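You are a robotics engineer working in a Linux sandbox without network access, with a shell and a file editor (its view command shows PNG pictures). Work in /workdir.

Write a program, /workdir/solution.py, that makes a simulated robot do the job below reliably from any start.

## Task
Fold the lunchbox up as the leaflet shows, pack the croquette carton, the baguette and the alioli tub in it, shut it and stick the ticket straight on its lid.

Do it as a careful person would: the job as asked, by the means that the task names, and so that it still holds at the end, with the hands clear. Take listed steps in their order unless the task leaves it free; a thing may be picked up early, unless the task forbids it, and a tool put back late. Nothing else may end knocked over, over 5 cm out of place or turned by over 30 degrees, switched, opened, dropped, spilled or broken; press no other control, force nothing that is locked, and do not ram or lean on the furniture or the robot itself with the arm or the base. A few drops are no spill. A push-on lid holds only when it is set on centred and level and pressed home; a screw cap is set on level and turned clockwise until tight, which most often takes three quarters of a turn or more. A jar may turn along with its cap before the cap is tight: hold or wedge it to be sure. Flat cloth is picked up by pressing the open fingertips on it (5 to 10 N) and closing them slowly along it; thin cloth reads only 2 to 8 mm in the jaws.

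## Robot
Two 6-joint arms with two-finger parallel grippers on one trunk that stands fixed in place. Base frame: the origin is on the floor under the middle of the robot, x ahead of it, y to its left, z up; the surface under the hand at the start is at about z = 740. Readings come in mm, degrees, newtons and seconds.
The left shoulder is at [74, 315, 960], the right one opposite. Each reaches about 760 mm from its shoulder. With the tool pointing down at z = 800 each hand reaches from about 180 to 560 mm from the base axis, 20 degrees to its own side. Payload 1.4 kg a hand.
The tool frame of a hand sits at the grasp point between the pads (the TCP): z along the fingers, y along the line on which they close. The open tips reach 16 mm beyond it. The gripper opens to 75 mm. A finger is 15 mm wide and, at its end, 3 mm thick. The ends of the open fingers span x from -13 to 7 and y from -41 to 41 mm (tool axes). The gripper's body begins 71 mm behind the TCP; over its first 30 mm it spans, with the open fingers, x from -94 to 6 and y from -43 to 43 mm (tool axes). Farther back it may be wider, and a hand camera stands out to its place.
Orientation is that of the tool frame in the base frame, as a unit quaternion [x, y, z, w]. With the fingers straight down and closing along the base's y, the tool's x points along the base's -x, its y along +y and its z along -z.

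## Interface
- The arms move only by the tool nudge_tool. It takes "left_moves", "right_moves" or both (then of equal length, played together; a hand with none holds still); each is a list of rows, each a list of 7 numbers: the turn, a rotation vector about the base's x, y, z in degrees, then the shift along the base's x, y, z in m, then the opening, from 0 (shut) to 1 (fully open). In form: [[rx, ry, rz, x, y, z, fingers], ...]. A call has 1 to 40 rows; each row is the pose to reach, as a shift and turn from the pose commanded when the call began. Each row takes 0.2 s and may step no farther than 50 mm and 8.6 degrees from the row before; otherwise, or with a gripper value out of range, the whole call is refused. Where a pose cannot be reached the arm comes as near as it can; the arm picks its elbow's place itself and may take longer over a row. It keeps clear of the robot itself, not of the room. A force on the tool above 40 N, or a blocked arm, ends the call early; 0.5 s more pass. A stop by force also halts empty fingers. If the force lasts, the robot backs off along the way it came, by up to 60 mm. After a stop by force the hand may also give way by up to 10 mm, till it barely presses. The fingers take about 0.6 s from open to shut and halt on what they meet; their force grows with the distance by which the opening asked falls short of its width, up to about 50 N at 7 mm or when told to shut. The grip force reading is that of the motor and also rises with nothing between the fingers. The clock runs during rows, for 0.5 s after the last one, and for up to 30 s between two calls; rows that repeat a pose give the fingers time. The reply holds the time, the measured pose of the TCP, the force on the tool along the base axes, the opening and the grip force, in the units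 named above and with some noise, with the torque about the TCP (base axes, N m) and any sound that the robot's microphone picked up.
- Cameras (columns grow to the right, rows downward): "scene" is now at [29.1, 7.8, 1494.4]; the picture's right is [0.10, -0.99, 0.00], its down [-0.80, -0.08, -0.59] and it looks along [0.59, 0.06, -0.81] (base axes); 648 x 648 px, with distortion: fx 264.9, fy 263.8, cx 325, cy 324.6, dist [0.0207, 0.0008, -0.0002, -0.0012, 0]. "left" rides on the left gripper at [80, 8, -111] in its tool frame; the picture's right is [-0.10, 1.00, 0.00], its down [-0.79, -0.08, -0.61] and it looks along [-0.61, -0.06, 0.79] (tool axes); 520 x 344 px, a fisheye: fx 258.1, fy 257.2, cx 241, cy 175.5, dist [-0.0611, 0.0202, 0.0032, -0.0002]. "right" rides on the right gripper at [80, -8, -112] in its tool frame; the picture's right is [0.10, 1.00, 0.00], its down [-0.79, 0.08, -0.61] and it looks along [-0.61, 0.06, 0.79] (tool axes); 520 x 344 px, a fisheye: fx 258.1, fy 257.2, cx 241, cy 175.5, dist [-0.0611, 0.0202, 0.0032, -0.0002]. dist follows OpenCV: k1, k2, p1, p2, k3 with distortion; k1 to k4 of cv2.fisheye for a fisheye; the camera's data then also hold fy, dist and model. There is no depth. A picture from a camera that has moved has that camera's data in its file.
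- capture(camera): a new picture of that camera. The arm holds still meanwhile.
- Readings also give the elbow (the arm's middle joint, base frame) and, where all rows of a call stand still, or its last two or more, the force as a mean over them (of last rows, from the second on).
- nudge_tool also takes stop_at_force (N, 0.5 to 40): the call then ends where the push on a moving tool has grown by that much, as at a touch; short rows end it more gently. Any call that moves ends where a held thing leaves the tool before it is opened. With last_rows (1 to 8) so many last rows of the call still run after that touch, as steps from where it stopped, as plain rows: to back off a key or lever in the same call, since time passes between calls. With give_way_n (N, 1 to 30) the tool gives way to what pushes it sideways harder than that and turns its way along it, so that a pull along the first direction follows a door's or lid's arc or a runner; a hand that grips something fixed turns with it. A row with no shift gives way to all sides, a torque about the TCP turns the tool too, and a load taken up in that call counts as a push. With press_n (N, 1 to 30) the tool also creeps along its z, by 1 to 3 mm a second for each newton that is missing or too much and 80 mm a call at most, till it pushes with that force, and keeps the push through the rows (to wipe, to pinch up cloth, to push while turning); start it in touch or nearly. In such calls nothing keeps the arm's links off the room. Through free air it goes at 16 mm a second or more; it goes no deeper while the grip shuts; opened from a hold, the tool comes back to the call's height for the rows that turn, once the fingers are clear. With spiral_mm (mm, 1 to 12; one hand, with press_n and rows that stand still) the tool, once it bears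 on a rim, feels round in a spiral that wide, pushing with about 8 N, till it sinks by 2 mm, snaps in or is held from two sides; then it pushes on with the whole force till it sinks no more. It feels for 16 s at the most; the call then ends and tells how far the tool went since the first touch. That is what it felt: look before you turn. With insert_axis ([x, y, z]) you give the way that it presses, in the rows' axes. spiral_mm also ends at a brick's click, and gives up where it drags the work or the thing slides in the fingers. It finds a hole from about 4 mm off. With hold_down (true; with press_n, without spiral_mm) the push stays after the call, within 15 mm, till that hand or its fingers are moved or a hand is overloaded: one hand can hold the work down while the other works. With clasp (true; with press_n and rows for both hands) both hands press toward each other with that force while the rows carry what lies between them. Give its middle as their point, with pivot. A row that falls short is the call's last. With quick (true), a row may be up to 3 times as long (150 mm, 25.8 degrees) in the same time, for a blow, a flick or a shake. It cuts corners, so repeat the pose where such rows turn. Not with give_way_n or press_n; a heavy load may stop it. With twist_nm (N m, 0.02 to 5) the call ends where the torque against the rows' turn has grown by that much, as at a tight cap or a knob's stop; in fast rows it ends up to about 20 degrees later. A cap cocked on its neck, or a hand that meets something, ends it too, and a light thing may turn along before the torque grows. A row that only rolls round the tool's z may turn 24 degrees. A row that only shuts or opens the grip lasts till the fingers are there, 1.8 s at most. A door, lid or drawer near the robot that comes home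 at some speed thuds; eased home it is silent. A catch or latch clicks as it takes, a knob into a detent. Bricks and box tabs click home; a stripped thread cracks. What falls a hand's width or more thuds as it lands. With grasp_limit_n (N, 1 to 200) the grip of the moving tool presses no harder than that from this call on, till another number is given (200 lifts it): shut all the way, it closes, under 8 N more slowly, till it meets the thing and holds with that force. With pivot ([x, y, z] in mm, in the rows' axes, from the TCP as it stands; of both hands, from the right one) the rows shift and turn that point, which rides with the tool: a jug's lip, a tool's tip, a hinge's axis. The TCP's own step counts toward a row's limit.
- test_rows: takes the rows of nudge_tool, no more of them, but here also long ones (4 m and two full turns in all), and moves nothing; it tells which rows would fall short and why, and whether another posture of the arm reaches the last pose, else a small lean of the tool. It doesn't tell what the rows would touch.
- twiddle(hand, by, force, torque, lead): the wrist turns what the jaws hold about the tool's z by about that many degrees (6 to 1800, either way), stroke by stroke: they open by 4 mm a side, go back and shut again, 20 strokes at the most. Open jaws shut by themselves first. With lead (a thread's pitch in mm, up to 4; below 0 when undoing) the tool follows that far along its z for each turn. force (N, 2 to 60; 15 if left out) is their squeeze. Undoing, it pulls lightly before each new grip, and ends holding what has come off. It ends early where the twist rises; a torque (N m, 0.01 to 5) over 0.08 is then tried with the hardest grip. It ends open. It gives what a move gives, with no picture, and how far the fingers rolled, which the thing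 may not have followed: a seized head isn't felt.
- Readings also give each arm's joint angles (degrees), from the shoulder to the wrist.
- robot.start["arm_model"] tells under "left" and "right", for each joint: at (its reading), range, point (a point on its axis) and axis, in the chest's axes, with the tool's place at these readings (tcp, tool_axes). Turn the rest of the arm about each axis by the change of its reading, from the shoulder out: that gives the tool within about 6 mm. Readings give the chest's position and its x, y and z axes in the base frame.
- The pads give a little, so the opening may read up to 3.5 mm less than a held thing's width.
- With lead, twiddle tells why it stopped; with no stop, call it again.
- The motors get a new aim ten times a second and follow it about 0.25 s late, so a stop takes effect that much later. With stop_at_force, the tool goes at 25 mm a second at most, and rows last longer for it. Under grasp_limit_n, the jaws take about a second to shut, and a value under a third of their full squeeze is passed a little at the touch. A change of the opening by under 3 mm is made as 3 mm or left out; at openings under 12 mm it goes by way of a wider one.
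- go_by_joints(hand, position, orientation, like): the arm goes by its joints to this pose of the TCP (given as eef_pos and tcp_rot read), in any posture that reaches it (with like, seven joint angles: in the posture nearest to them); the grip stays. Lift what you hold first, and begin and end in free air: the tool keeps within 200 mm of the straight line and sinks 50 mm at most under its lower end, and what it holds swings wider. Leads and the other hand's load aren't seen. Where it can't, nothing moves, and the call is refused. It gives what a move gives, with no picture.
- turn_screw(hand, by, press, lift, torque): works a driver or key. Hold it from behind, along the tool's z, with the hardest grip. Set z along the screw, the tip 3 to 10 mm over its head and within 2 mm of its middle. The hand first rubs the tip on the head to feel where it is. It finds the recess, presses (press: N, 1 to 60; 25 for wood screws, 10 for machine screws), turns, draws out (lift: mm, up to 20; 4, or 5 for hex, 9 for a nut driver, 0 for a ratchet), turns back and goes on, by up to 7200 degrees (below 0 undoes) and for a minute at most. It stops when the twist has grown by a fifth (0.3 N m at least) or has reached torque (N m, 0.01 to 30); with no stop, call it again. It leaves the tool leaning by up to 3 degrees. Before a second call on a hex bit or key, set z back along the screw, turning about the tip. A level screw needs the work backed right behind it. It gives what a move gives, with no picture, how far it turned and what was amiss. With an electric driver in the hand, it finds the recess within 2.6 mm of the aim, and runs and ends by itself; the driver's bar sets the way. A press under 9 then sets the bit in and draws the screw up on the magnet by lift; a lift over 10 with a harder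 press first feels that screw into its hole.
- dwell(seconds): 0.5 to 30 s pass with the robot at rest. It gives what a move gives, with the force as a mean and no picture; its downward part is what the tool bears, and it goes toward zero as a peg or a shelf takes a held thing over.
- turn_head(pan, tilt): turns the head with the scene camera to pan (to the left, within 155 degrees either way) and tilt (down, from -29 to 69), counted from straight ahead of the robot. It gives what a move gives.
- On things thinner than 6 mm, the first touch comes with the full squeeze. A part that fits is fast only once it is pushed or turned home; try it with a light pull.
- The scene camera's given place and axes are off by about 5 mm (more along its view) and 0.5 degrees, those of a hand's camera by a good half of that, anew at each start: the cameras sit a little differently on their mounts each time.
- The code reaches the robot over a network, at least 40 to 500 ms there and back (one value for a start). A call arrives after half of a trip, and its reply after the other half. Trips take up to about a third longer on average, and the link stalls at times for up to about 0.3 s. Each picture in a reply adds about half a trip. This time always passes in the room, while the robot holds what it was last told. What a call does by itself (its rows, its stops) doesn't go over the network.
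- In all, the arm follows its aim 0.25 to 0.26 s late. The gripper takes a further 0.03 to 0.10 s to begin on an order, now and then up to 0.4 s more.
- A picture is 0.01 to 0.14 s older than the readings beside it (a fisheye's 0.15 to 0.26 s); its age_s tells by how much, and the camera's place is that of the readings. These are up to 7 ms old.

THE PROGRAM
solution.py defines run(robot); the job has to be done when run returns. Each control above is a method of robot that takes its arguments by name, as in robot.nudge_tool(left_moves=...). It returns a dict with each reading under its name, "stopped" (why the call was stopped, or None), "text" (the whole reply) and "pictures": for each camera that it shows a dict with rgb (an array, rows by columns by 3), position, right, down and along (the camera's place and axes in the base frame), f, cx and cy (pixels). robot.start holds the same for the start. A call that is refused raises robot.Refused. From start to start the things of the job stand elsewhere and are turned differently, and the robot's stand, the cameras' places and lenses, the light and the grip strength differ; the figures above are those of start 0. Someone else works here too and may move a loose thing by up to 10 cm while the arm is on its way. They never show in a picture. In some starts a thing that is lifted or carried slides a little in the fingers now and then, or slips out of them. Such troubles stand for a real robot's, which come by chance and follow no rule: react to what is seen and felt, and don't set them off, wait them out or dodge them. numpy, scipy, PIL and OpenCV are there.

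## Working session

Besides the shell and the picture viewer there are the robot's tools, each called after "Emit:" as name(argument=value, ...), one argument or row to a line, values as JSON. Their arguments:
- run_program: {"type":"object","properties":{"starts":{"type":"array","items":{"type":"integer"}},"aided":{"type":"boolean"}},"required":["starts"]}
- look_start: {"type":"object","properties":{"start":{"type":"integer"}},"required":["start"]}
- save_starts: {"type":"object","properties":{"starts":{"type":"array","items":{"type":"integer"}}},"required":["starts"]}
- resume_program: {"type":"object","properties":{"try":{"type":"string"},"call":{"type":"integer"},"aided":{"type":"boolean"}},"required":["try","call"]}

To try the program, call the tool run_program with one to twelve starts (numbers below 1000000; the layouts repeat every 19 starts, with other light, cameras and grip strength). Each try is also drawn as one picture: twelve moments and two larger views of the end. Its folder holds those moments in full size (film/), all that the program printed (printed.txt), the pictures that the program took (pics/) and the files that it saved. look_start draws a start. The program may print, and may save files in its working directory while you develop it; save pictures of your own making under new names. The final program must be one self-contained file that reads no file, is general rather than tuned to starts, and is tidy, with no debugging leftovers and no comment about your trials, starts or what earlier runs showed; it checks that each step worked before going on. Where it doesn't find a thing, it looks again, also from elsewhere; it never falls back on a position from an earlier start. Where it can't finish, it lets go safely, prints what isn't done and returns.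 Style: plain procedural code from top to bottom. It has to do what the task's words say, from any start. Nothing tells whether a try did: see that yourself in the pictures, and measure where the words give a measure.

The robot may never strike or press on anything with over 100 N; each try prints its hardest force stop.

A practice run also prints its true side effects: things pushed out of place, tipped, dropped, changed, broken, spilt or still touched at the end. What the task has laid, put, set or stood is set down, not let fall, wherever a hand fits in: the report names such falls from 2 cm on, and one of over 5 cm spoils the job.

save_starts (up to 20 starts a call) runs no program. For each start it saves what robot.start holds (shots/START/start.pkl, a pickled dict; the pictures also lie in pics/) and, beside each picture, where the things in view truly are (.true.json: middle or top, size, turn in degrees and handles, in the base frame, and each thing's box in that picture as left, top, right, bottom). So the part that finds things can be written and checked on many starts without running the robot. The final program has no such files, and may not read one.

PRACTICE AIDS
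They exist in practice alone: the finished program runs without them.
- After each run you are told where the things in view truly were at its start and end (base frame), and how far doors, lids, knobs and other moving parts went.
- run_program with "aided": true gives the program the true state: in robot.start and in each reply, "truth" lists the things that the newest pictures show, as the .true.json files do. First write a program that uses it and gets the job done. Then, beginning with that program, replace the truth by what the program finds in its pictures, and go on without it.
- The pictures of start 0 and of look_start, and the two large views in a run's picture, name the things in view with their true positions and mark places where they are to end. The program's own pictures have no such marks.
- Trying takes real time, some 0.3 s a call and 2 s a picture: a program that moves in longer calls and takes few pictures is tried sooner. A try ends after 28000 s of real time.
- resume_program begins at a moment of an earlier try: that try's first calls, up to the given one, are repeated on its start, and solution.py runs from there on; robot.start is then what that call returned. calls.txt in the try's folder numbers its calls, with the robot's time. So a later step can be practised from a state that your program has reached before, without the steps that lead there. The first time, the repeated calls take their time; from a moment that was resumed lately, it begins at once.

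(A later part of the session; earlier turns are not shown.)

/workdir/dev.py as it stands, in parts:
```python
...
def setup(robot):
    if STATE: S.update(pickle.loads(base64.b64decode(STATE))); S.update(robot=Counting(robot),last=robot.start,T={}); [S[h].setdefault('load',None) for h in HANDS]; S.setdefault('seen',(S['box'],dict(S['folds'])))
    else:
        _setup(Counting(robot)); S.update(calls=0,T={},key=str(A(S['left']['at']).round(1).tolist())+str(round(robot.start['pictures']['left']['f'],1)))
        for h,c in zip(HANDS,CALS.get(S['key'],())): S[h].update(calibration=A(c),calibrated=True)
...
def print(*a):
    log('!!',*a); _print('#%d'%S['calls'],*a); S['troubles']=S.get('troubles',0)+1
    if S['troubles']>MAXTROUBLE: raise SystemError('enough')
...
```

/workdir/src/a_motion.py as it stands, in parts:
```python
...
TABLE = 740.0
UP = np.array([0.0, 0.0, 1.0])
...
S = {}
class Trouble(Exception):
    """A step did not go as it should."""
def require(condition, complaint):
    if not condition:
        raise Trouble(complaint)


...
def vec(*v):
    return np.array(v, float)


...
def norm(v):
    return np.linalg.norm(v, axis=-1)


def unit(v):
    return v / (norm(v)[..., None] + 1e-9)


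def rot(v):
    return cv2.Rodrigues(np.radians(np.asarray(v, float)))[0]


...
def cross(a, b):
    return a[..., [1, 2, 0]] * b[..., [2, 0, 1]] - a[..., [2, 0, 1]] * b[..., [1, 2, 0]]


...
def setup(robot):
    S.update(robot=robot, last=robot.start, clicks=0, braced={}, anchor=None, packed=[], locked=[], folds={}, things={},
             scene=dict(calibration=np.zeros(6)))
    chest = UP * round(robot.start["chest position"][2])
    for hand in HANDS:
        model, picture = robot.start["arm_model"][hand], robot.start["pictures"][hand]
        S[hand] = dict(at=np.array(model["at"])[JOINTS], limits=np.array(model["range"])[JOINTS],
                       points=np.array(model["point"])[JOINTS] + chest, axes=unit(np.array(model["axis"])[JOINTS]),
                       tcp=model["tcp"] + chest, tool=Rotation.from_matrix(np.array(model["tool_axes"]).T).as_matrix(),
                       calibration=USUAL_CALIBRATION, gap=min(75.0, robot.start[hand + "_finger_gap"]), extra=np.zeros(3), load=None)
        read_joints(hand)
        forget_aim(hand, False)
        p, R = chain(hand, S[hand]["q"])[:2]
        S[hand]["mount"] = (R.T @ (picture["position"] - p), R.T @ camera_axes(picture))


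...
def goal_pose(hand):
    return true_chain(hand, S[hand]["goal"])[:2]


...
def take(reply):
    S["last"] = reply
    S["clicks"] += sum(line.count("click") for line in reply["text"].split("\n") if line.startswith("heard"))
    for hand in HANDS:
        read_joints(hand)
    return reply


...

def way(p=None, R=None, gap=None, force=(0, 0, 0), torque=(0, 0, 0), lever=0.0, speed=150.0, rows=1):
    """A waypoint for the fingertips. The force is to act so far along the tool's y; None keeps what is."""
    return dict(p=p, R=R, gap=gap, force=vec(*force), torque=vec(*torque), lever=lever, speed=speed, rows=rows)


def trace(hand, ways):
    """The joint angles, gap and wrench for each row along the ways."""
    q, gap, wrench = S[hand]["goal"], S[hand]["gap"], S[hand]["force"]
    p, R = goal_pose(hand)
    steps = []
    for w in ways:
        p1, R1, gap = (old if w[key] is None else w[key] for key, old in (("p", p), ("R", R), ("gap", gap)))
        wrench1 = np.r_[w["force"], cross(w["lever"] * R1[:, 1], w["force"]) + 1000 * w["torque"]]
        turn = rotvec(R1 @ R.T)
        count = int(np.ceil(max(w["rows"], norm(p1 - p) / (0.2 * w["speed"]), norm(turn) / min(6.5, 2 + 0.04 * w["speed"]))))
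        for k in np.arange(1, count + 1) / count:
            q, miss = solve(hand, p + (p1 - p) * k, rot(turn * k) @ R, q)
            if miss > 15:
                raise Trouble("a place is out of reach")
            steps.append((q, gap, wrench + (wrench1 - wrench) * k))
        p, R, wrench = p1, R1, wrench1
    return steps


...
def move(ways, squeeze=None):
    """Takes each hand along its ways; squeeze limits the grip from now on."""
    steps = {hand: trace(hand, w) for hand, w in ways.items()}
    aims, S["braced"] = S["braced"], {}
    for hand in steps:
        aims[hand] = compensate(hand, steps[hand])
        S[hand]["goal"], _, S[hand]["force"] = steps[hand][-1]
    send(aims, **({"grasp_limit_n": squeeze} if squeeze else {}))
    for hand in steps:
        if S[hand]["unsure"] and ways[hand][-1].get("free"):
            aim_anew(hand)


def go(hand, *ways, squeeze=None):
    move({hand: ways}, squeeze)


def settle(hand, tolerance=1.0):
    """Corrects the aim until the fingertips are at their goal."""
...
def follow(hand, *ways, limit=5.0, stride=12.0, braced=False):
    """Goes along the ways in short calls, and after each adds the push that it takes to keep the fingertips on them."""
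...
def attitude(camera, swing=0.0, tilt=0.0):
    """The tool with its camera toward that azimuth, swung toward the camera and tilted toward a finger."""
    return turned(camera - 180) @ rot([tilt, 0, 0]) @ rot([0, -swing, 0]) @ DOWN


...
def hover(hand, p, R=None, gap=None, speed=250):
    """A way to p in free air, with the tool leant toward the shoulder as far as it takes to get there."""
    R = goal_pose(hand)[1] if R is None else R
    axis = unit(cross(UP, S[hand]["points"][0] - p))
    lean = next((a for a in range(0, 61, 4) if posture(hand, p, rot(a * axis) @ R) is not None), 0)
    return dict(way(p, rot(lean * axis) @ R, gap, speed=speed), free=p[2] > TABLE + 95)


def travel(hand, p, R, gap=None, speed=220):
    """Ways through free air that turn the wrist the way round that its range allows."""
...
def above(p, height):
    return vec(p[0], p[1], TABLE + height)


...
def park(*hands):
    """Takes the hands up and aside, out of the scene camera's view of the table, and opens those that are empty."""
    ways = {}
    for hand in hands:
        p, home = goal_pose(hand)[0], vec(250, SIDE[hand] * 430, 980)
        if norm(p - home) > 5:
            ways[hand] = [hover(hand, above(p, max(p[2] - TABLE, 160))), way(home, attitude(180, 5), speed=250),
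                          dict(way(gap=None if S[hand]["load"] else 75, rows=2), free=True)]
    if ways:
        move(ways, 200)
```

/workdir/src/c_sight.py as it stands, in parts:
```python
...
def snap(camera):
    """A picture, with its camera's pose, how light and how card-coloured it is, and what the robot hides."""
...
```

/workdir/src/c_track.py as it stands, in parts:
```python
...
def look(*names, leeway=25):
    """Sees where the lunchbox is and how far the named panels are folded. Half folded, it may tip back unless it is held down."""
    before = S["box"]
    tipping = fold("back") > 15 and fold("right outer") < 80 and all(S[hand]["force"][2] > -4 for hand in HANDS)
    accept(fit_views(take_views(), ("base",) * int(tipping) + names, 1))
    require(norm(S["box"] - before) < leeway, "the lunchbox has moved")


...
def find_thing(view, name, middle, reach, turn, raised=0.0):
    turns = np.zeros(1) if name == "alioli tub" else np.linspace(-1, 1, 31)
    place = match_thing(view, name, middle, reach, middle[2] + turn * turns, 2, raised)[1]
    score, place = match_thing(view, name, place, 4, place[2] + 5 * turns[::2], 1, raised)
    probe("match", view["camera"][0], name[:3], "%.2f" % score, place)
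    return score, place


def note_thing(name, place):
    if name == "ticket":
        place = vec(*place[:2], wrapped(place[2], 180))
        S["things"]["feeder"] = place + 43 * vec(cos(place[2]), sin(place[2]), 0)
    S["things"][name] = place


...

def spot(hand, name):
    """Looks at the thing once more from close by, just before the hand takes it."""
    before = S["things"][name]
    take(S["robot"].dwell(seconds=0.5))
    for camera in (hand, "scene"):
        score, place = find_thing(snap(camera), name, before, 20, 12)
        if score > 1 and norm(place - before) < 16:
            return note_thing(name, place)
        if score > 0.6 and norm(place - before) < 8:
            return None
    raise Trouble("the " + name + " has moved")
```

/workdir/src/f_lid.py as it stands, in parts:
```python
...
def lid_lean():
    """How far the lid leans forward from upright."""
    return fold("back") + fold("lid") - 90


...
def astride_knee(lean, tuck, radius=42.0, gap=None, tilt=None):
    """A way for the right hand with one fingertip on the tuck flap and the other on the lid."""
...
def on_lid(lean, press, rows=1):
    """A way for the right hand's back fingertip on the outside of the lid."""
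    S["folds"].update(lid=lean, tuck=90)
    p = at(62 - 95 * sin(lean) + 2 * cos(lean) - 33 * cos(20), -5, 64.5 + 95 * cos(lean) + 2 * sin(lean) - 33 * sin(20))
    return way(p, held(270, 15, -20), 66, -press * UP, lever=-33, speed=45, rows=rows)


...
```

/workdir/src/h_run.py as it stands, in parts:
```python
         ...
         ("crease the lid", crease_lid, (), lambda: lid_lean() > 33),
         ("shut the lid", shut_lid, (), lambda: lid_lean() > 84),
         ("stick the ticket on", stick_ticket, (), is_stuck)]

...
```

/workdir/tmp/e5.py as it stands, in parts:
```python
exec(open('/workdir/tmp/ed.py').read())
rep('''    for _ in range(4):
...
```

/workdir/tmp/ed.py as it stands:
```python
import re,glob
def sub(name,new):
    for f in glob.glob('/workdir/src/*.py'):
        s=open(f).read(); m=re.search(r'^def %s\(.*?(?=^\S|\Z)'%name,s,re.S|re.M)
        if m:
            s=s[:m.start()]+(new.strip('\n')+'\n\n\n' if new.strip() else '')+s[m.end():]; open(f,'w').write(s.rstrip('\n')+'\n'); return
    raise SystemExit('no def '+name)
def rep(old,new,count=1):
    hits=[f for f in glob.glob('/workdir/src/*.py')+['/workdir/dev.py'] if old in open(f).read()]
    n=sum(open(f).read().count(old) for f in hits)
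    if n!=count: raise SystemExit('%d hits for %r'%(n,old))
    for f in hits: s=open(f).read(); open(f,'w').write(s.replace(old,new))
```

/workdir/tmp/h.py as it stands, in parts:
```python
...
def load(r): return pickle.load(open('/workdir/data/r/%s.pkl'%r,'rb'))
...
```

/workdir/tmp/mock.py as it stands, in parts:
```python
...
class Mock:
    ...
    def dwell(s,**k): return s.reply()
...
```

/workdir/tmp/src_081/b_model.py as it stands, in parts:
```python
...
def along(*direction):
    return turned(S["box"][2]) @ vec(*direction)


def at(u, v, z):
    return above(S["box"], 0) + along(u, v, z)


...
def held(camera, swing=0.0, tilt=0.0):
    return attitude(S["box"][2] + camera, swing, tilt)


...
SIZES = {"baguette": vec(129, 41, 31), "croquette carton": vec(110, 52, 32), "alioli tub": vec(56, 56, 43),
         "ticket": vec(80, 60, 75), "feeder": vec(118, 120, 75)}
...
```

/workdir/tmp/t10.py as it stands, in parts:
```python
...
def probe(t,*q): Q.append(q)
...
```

View /workdir/tmp/a.png

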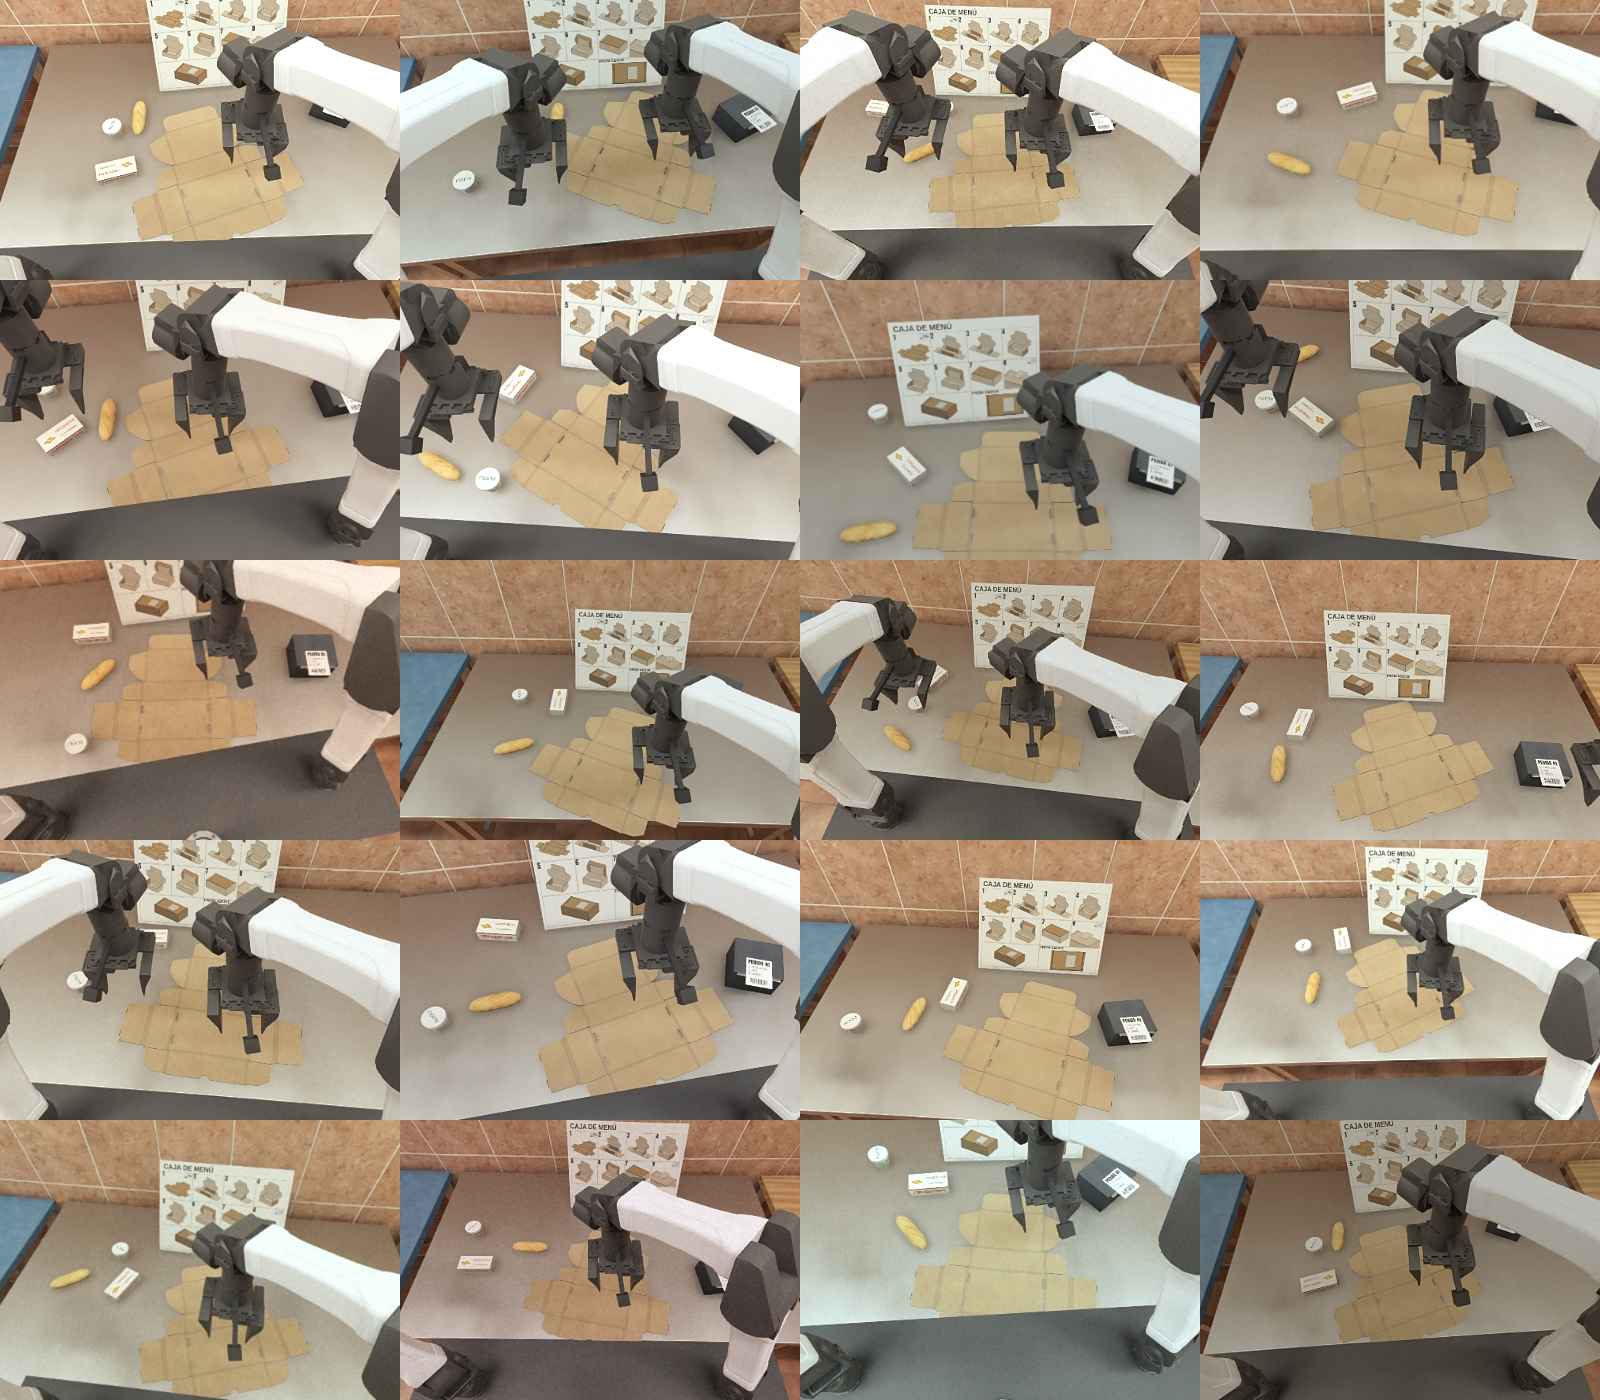

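```bash
cd /workdir && cat > tmp/t13.py <<'E'
exec(open('/workdir/tmp/h.py').read())
for f in sorted(glob.glob('data/r/08*.pkl')):
    D=pickle.load(open(f,'rb')); out=[]
    for e in D['events']:
        if e.get('step',0) and e['step']>=19 and e['kind']=='look':
            t=e['truth']['folds']; out.append('s%d lid %.1f back %.1f tuck %.0f front %.1f est %.0f'%(e['step'],t.get('lid',0),t.get('back',0),t.get('tuck',0),t.get('front',0),e['after']['folds']['lid']+e['after']['folds']['back']-90))
    if out: print(f[7:-4],*out,sep=' | ')
E
python3 tmp/t13.py; python3 tmp/lg.py '08[236]_start*' 19 50 'heard|pressed|lid 64|lid 70' | grep -B1 -v '^##' | grep -v '^--' | cut -c1-120; ls runs/086_start9 runs/086_start9/film
```

```text
081_5 | s19 lid 91.0 back 91.2 tuck 89 front 89.2 est 92 | s20 lid 91.0 back 91.2 tuck 89 front 89.2 est 92 | s20 lid 91.0 back 91.2 tuck 89 front 89.2 est 92
082_0 | s19 lid 91.0 back 91.2 tuck 89 front 89.2 est 91 | s20 lid 91.0 back 91.2 tuck 89 front 89.2 est 90 | s20 lid 91.0 back 91.2 tuck 89 front 89.2 est 89
082_13 | s19 lid 91.0 back 91.2 tuck 89 front 89.2 est 91 | s20 lid 91.0 back 91.2 tuck 89 front 89.2 est 88 | s20 lid 91.0 back 91.2 tuck 89 front 89.2 est 88
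083_3 | s19 lid 90.5 back 91.0 tuck 89 front 89.4 est 90 | s20 lid 90.5 back 91.0 tuck 89 front 89.4 est 89 | s20 lid 91.0 back 91.2 tuck 89 front 89.2 est 87
083_4 | s19 lid 39.7 back 90.8 tuck 85 front 0.0 est 41 | s19 lid 37.2 back 90.7 tuck 85 front 87.9 est 38 | s19 lid 39.4 back 90.8 tuck 85 front 87.9 est 40
083_7 | s19 lid 90.8 back 91.1 tuck 89 front 89.2 est 90 | s20 lid 90.8 back 91.1 tuck 89 front 89.2 est 90 | s20 lid 91.0 back 91.2 tuck 89 front 89.2 est 87
086_10 | s19 lid 91.0 back 91.2 tuck 91 front 89.3 est 90 | s20 lid 91.0 back 91.2 tuck 91 front 89.3 est 89 | s20 lid 90.9 back 91.2 tuck 89 front 89.2 est 87
086_11 | s19 lid 91.0 back 91.2 tuck 89 front 89.2 est 90 | s20 lid 91.0 back 91.2 tuck 89 front 89.2 est 89 | s20 lid 91.0 back 91.1 tuck 89 front 89.3 est 88
086_12 | s19 lid 91.1 back 91.1 tuck 89 front 89.3 est 90 | s20 lid 91.1 back 91.1 tuck 89 front 89.3 est 89 | s20 lid 91.1 back 91.1 tuck 89 front 89.2 est 87
086_8 | s19 lid 91.1 back 91.1 tuck 88 front 89.3 est 90 | s20 lid 91.1 back 91.1 tuck 88 front 89.3 est 89 | s20 lid 91.0 back 91.2 tuck 89 front 89.2 est 87
086_9 | s19 lid 80.9 back 91.0 tuck 97 front 89.3 est 82 | s19 lid 90.8 back 91.1 tuck 89 front 89.3 est 90 | s20 lid 90.8 back 91.1 tuck 89 front 89.3 est 90 | s20 lid 91.0 back 91.2 tuck 89 front 89.2 est 87
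## 082_start0
lid 64 #767 r [-28,-5,91]e[3,0,0] r1F[2,2,1] g 43.6 | [11,-2,0] back91 front90 LI86 LO90 LT93 LW88 lid65 RI87 RO90 RT92 
lid 70 #768 r [-39,-6,81]e[-2,-1,-4] r2F[1,0,0] g 38.9 | [4,-3,0] lid73
pressed #776 r [-71,-9,47]e[-7,-4,-8] r3F[-1,-1,16] g 66.7 | [2,-4,0] lid91 tuck89
## 082_start13
lid 64 #800 r [-29,-5,92]e[1,0,2] r1F[2,1,2] g 44.9 | [9,0,-1] back91 front90 LI86 LO90 LT94 LW88 lid64 RI87 RO90 RT93 R
lid 70 #801 r [-42,-8,80]e[-4,-3,-5] r2F[2,2,0] g 39.8 | [2,-2,0] lid73
pressed #809 r [-70,-7,48]e[-6,-2,-7] r2F[1,1,14] g 66.7 | [2,-1,0] lid91 tuck89
## 083_start3
lid 64 #706 r [-30,-5,90]e[1,0,0] r0F[2,1,1] g 43.8 | [4,1,1] LI86 LT93 LW88 lid64 RI86 RT93 RW88 tuck112
lid 70 #707 r [-39,-7,82]e[-1,-2,-4] r1F[1,2,2] g 39.2 | [-2,-1,0] lid71 tuck115
pressed #715 r [-72,-8,49]e[-8,-3,-6] r2F[0,1,15] g 66.8 | [-5,-2,0] lid91 tuck88
## 083_start4
lid 64 #841 r [-29,-5,91]e[2,0,0] r0F[0,0,1] g 43.7 | [2,-2,0] LI83 LT64 LW109 lid62 RI98 RT82 RW88 tuck115
lid 70 #844 r [-34,-4,87]e[4,1,1] r1F[3,2,4] g 38.1 | [4,-2,0] lid67
pressed #852 r [-51,-3,70]e[13,2,15] r4F[-2,-1,24] g 66.4 | [-8,-4,0] LW112 tuck102
!! shut the lid: it did not take
lid 64 #889 r [-30,-3,88]e[1,2,-2] r1F[1,2,5] g 43.4 | [3,-1,0] LT69 LW100 tuck115 LI.
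lid 70 #892 r [-36,-5,85]e[2,0,-1] r0F[0,1,5] g 40.6 | [-1,-2,1] LI85 LW105
pressed #900 r [-51,-3,67]e[13,2,12] r4F[-1,-1,23] g 66.1 | [-12,-3,0] LI82 LW109 tuck102
!! shut the lid: it did not take
lid 64 #936 r [-29,-4,91]e[2,1,0] r0F[2,1,1] g 45.1 | [7,0,0] LO87 LT66 lid64 tuck108
lid 70 #937 r [-35,-4,87]e[3,1,1] r1F[2,0,4] g 39.5 | [5,-2,-1] lid67 tuck112 LO.
pressed #945 r [-50,-3,69]e[14,2,14] r4F[-1,-1,22] g 66.9 | [-6,-3,-2] LW112 tuck102
!! shut the lid: it did not take
## 083_start7
lid 64 #749 r [-30,-5,91]e[1,0,0] r1F[1,1,1] g 45.1 | [7,1,0] LT94 LW88 lid64 RI86 RT93 RW88 tuck107
lid 70 #750 r [-43,-10,78]e[-5,-5,-8] r2F[2,0,3] g 39.8 | [3,-1,0] lid75 tuck101
pressed #758 r [-71,-7,48]e[-7,-2,-7] r2F[1,2,15] g 66.5 | [3,-1,0] lid91 tuck88
## 086_start10
lid 64 #748 r [-30,-5,90]e[1,0,0] r1F[1,0,0] g 43.5 | [6,1,0] LI87 LW88 lid64 RI86 RT93 RW88 tuck111
lid 70 #749 r [-41,-6,80]e[-3,-2,-5] r2F[3,2,0] g 40.8 | [3,1,-1] lid73 tuck102
pressed #757 r [-71,-10,47]e[-7,-5,-8] r2F[2,2,14] g 66.5 | [3,0,0] lid91 tuck91
## 086_start11
lid 64 #880 r [-28,-4,92]e[3,1,1] r1F[1,-1,1] g 43.6 | [10,3,0] LI86 LT94 LW88 lid64 RI86 RT93 RW88 tuck105
lid 70 #881 r [-44,-8,76]e[-6,-3,-9] r2F[2,1,0] g 40.7 | [3,0,-1] lid76 tuck101
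pressed #889 r [-71,-5,47]e[-7,0,-8] r2F[1,1,15] g 66.2 | [3,0,-1] lid91 tuck89
## 086_start12
lid 64 #884 r [-28,-4,92]e[3,1,2] r0F[2,2,1] g 43.7 | [5,0,0] LT94 LW88 lid62 RI86 RT93 RW88 tuck115
lid 70 #885 r [-43,-8,80]e[-5,-3,-6] r2F[2,1,2] g 38.1 | [1,-1,0] lid74 tuck104
pressed #893 r [-70,-11,49]e[-6,-6,-6] r2F[1,1,16] g 66.7 | [0,-1,0] LI86 lid91 tuck90
## 086_start8
lid 64 #746 r [-28,-5,91]e[2,0,0] r0F[2,1,1] g 43.4 | [6,1,0] LW88 lid64 RI86 RT93 RW88 tuck114
lid 70 #747 r [-43,-8,78]e[-6,-3,-7] r2F[2,2,2] g 40.6 | [1,-1,-1] lid74 tuck102
pressed #755 r [-69,-9,49]e[-5,-4,-6] r2F[-1,-1,17] g 66.8 | [-1,-1,-1] lid91 tuck89
## 086_start9
lid 64 #791 r [-27,-5,92]e[3,0,1] r0F[1,1,1] g 44.9 | [3,0,0] LT94 LW88 lid61 RI87 RT93 RW88 tuck117
lid 70 #792 r [-40,-7,80]e[-3,-2,-6] r2F[2,2,1] g 39.8 | [-4,-3,-1] LI86 lid71
pressed #800 r [-70,-8,49]e[-6,-3,-7] r2F[0,0,16] g 66.2 | [-7,-3,-2] lid91 tuck89
!! shut the lid: it did not take
lid 64 #833 r [-36,-11,84]e[-5,-6,-7] r2F[2,0,-1] g 45.4 | [24,4,0]
lid 70 #834 r [-44,-10,76]e[-7,-5,-10] r3F[2,1,0] g 39.4 | [24,4,0]
pressed #842 r [-72,-8,48]e[-8,-3,-8] r2F[0,0,15] g 66.7 | [24,3,1]
runs/086_start9:
calls.txt
ckpt_0.pkl
ckpt_1.pkl
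ckpt_10.pkl
ckpt_11.pkl
ckpt_12.pkl
ckpt_13.pkl
ckpt_14.pkl
ckpt_15.pkl
ckpt_16.pkl
ckpt_17.pkl
ckpt_18.pkl
ckpt_19.pkl
ckpt_2.pkl
ckpt_20.pkl
ckpt_3.pkl
ckpt_4.pkl
ckpt_5.pkl
ckpt_6.pkl
ckpt_7.pkl
ckpt_8.pkl
ckpt_9.pkl
data.pkl
film
film.png
log.txt
pics
printed.txt
solution.py

runs/086_start9/film:
00_0s.png
01_131s.png
02_356s.png
03_496s.png
04_719s.png
05_804s.png
06_873s.png
07_1036s.png
08_1139s.png
09_1190s.png
10_1226s.png
11_1290s.png
```

```bash
cd /workdir && cat > tmp/e.py <<'E'
exec(open('/workdir/tmp/ed.py').read())
sub('spot','''
def spot(hand, name):
    """Looks at the thing once more from close by. Glare may hide it there, so a place that the head has confirmed is not doubted again."""
    before = S["things"][name]
    take(S["robot"].dwell(seconds=0.5))
    for camera in (hand, "scene"):
        view = snap(camera)
        score, place = find_thing(view, name, before, 20, 12)
        if score > 1 and norm(place - before) < 16:
            note_thing(name, place)
            return
        sight = unit(above(before, SIZES[name][2]) - view["pose"][0])
        if score > 0.6 and norm(cross(sight, above(place, 0) - above(before, 0))) < 8:
            return
    if norm((S["doubted"] - before)[:2]) > 10:
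        S["doubted"] = before
        raise Trouble("the " + name + " has moved")
''')
rep('''             scene=dict(calibration=np.zeros(6)))''','''             doubted=np.zeros(3), scene=dict(calibration=np.zeros(6)))''')
rep('''            if miss > 15:
                raise Trouble("a place is out of reach")
''','''            require(miss < (60 if w["free"] else 15), "a place is out of reach")
''')
rep('''lever=0.0, speed=150.0, rows=1):
    """A waypoint for the fingertips. The force is to act so far along the tool's y; None keeps what is."""
    return dict(p=p, R=R, gap=gap, force=vec(*force), torque=vec(*torque), lever=lever, speed=speed, rows=rows)''',
'''lever=0.0, speed=150.0, rows=1, free=False):
    """A waypoint for the fingertips, free if well clear of everything. The force acts so far along the tool's y; None keeps what is."""
    return dict(p=p, R=R, gap=gap, force=vec(*force), torque=vec(*torque), lever=lever, speed=speed, rows=rows, free=free)''')
rep('ways[hand][-1].get("free")','ways[hand][-1]["free"]')
rep('''    return dict(way(p, rot(lean * axis) @ R, gap, speed=speed), free=p[2] > TABLE + 95)''','''    return way(p, rot(lean * axis) @ R, gap, speed=speed, free=p[2] > TABLE + 95)''')
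rep('''way(home, attitude(180, 5), speed=250),
                          dict(way(gap=None if S[hand]["load"] else 75, rows=2), free=True)]''','''way(home, attitude(180, 5), speed=250, free=True),
                          way(gap=None if S[hand]["load"] else 75, rows=2, free=True)]''')
sub('shut_lid','''
def press_lid(*leans):
    for lean in leans:
        follow("right", on_lid(lean, 3), limit=3)
        probe("lid %d" % lean, "right")
    go("right", on_lid(90, 8), on_lid(90, 8, 3), on_lid(90, 15), on_lid(90, 15, 3))
    probe("pressed", "right")
    go("right", on_lid(90, 3, 3), way(rows=4), way(goal_pose("right")[0] + 30 * UP, speed=30), way(at(0, -60, 230), held(250, 35)))
    look("lid")


def shut_lid():
    """Steers the tuck flap in behind the front wall, unless it is in already, and presses the lid home."""
    start = lid_lean()
    w = on_lid(start, 0) if start > 68 else astride_knee(start, 80, gap=70, tilt=start - 32)
    go("right", *travel("right", w["p"] + along(-15, 0, 50), w["R"], 70, 120), way(w["p"] + along(-8, 0, 25)))
    settle("right")
    go("right", w)
    probe("astride", "right")
    if start > 68:
        press_lid(89)
        return
    for place in ((start + 2, 100), (max(start + 3, 54), 112), (59, 113), (64, 112, 38), (70, 106, 31)):
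        follow("right", astride_knee(*place), limit=2)
        probe("lid %d" % place[0], "right")
    press_lid(73, 81, 89)
''')
rep('''         ("stick the ticket on", stick_ticket, (), is_stuck)]''','''         ("stick the ticket on", stick_ticket, (), is_stuck),
         ("press the lid home", shut_lid, (), lambda: lid_lean() > 83)]''')
rep("S.setdefault('seen',","S.setdefault('doubted',np.zeros(3)); S.setdefault('seen',")
E
python3 tmp/e.py && grep -h "^!!" runs/08[2-6]_*/log.txt | sort | uniq -c | sort -rn | head -30; python3 tmp/lg.py '086_start*' 12,13 90 'heard|tip press' | sed 's/ [rl] \[.*|//' | tr '\n' ';' | cut -c1-2500
```

```text
      4 !! shut the lid: it did not take
      3 !! pack the croquette carton: the croquette carton has moved
      2 !! pack the croquette carton: the croquette carton is out of reach
      2 !! pack the alioli tub: the alioli tub was not found
      2 !! crease the front wall: the right hand missed the card
      2 !! crease the front wall: the lunchbox is not where and as it should be
      2 !! close the right side: the lunchbox is not where and as it should be
      2 !! close the right side: a hand was stopped on its way
      1 !! pack the croquette carton: the croquette carton slipped out of the fingers
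      1 !! pack the croquette carton: the alioli tub has moved
      1 !! pack the baguette: the baguette slipped out of the fingers
      1 !! pack the alioli tub: the alioli tub has moved
      1 !! pack the alioli tub: it did not take
      1 !! make room: the fingers missed the croquette carton
      1 !! make room: it did not take
      1 !! crease the front wall: the front wall slipped out of the fingers
      1 !! crease the front wall: the fingers missed the front wall's edge
      1 !! crease the front wall: a place is out of reach
      1 !! crease the front wall: a hand was stopped on its way
## 086_start10;>> #376 heard: click, click;tip press #391 [-1,0,-1] LI2 LO31 LT20 RI86 RO90 RT95;>> #440 heard: click, click;tip press #452 LI87 LO90 LT93;## 086_start11;>> #481 heard: click, click;tip press #494 LI6 LO32 LT20 RI86 RO90 RT95;>> #539 heard: click, click;tip press #549 [0,-1,1] LI86 LO90 LT95;## 086_start12;>> #485 heard: click, click;tip press #500 LI3 LO29 LT19 RI85 RO90 RT95;>> #549 heard: click, click;tip press #560 [0,-1,0] LI86 LO90 LT95;## 086_start2;>> #384 heard: click, click;tip press #399 [-2,0,0] LI2 LO30 LT19 RI87 RO90 RT92;>> #444 heard: click, click;tip press #454 [-1,0,0] LI89 LO90 LT92;## 086_start8;>> #344 heard: click, click;tip press #361 [-2,1,0] LI2 LO32 LT20 RI86 RO90 RT95;>> #406 heard: click, click;tip press #418 [-1,0,0] LI. LO. LT. RO.;## 086_start9;>> #415 heard: click, click;tip press #432 [0,1,-1] LI5 LO30 LT22 RI87 RO90 RT93;>> #475 heard: click, click;tip press #490 [0,-2,0] LI86 LT95 LO. RO.;
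```

```bash
cd /workdir && grep -l "make room: " runs/08[2-6]_*/log.txt; python3 tmp/lg.py '08[2-6]_start*' 3 30 'things|spot|gripped' | awk '/^##/{h=$0;buf="";next}{buf=buf"\n"$0} /make room:/{print h buf; buf=""}' | cut -c1-200 | head -40; python3 mk.py --cheat look,survey,things,spot && OMP_NUM_THREADS=1 timeout 500 python3 tmp/mock.py 9 2>&1 | tail -8
```

```text
runs/082_start0/log.txt
runs/082_start13/log.txt
## 082_start0
things baguette croquette carton alioli tub ticket e0 #3 None bag[674,378,-50] err[-4,-2,1] z15 t0 cro[469,285,57] err[-2,-1,1] z16 t0 ali[495,405,0] err[-3,-2,0] z22 t0 tic[503,-272,20] err[1,2,-1] z
things croquette carton baguette alioli tub e1 #4 None bag[674,378,-50] err[-4,-2,1] z15 t0 cro[469,285,56] err[-2,-1,0] z16 t0 ali[495,405,0] err[-3,-2,0] z22 t0
spot left croquette carton e2 #7 None cro[470,287,57] err[-1,1,0] z16 t0
gripped #24 l [241,213,32]e[4,0,10] r1F[1,0,3] g 0.0 |
!! make room: the fingers missed the croquette carton
## 082_start13
things baguette croquette carton alioli tub ticket e0 #3 None bag[640,101,-5] err[-4,0,1] z15 t0 cro[623,176,2] err[-5,-1,0] z16 t0 ali[431,338,0] err[-3,-4,0] z22 t0 tic[536,-476,25] err[1,4,1] z75 t
things croquette carton baguette alioli tub e1 #4 None bag[641,101,-5] err[-3,0,1] z15 t0 cro[623,176,2] err[-5,-1,0] z16 t0 ali[431,338,0] err[-3,-4,0] z22 t0
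spot left croquette carton e2 #7 None cro[625,180,3] err[-3,3,1] z16 t0
gripped #25 l [42,332,22]e[0,-1,0] r0F[1,1,0] g 51.5 |
things baguette croquette carton alioli tub e3 #38 None bag[642,101,-5] err[-2,0,1] z15 t0 cro[498,437,0] err[-5,-4,0] z16 t0 ali[431,338,0] err[-3,-4,0] z22 t0
spot left baguette e4 #41 None bag[645,104,-5] err[1,3,0] z15 t0
gripped #59 l [93,274,8]e[-3,1,-4] r0F[-2,-1,0] g 37.1 |
things baguette croquette carton alioli tub e5 #72 None bag[501,279,2] err[-2,-2,1] z15 t0 cro[498,437,0] err[-5,-4,0] z16 t0 ali[431,338,0] err[-3,-4,0] z22 t0
!! make room: it did not take
#1116 the right side sprang open
#1162 the right side sprang open
#1209 the right side sprang open
#1256 the left side sprang open
#1298 the left side sprang open
#1340 the left side sprang open
9 3628.400000000005
```

```bash
cd /workdir; python3 mk.py --trouble 5 && python3 -c "import ast;ast.parse(open('solution.py').read())"
```

```text
(no output)
```

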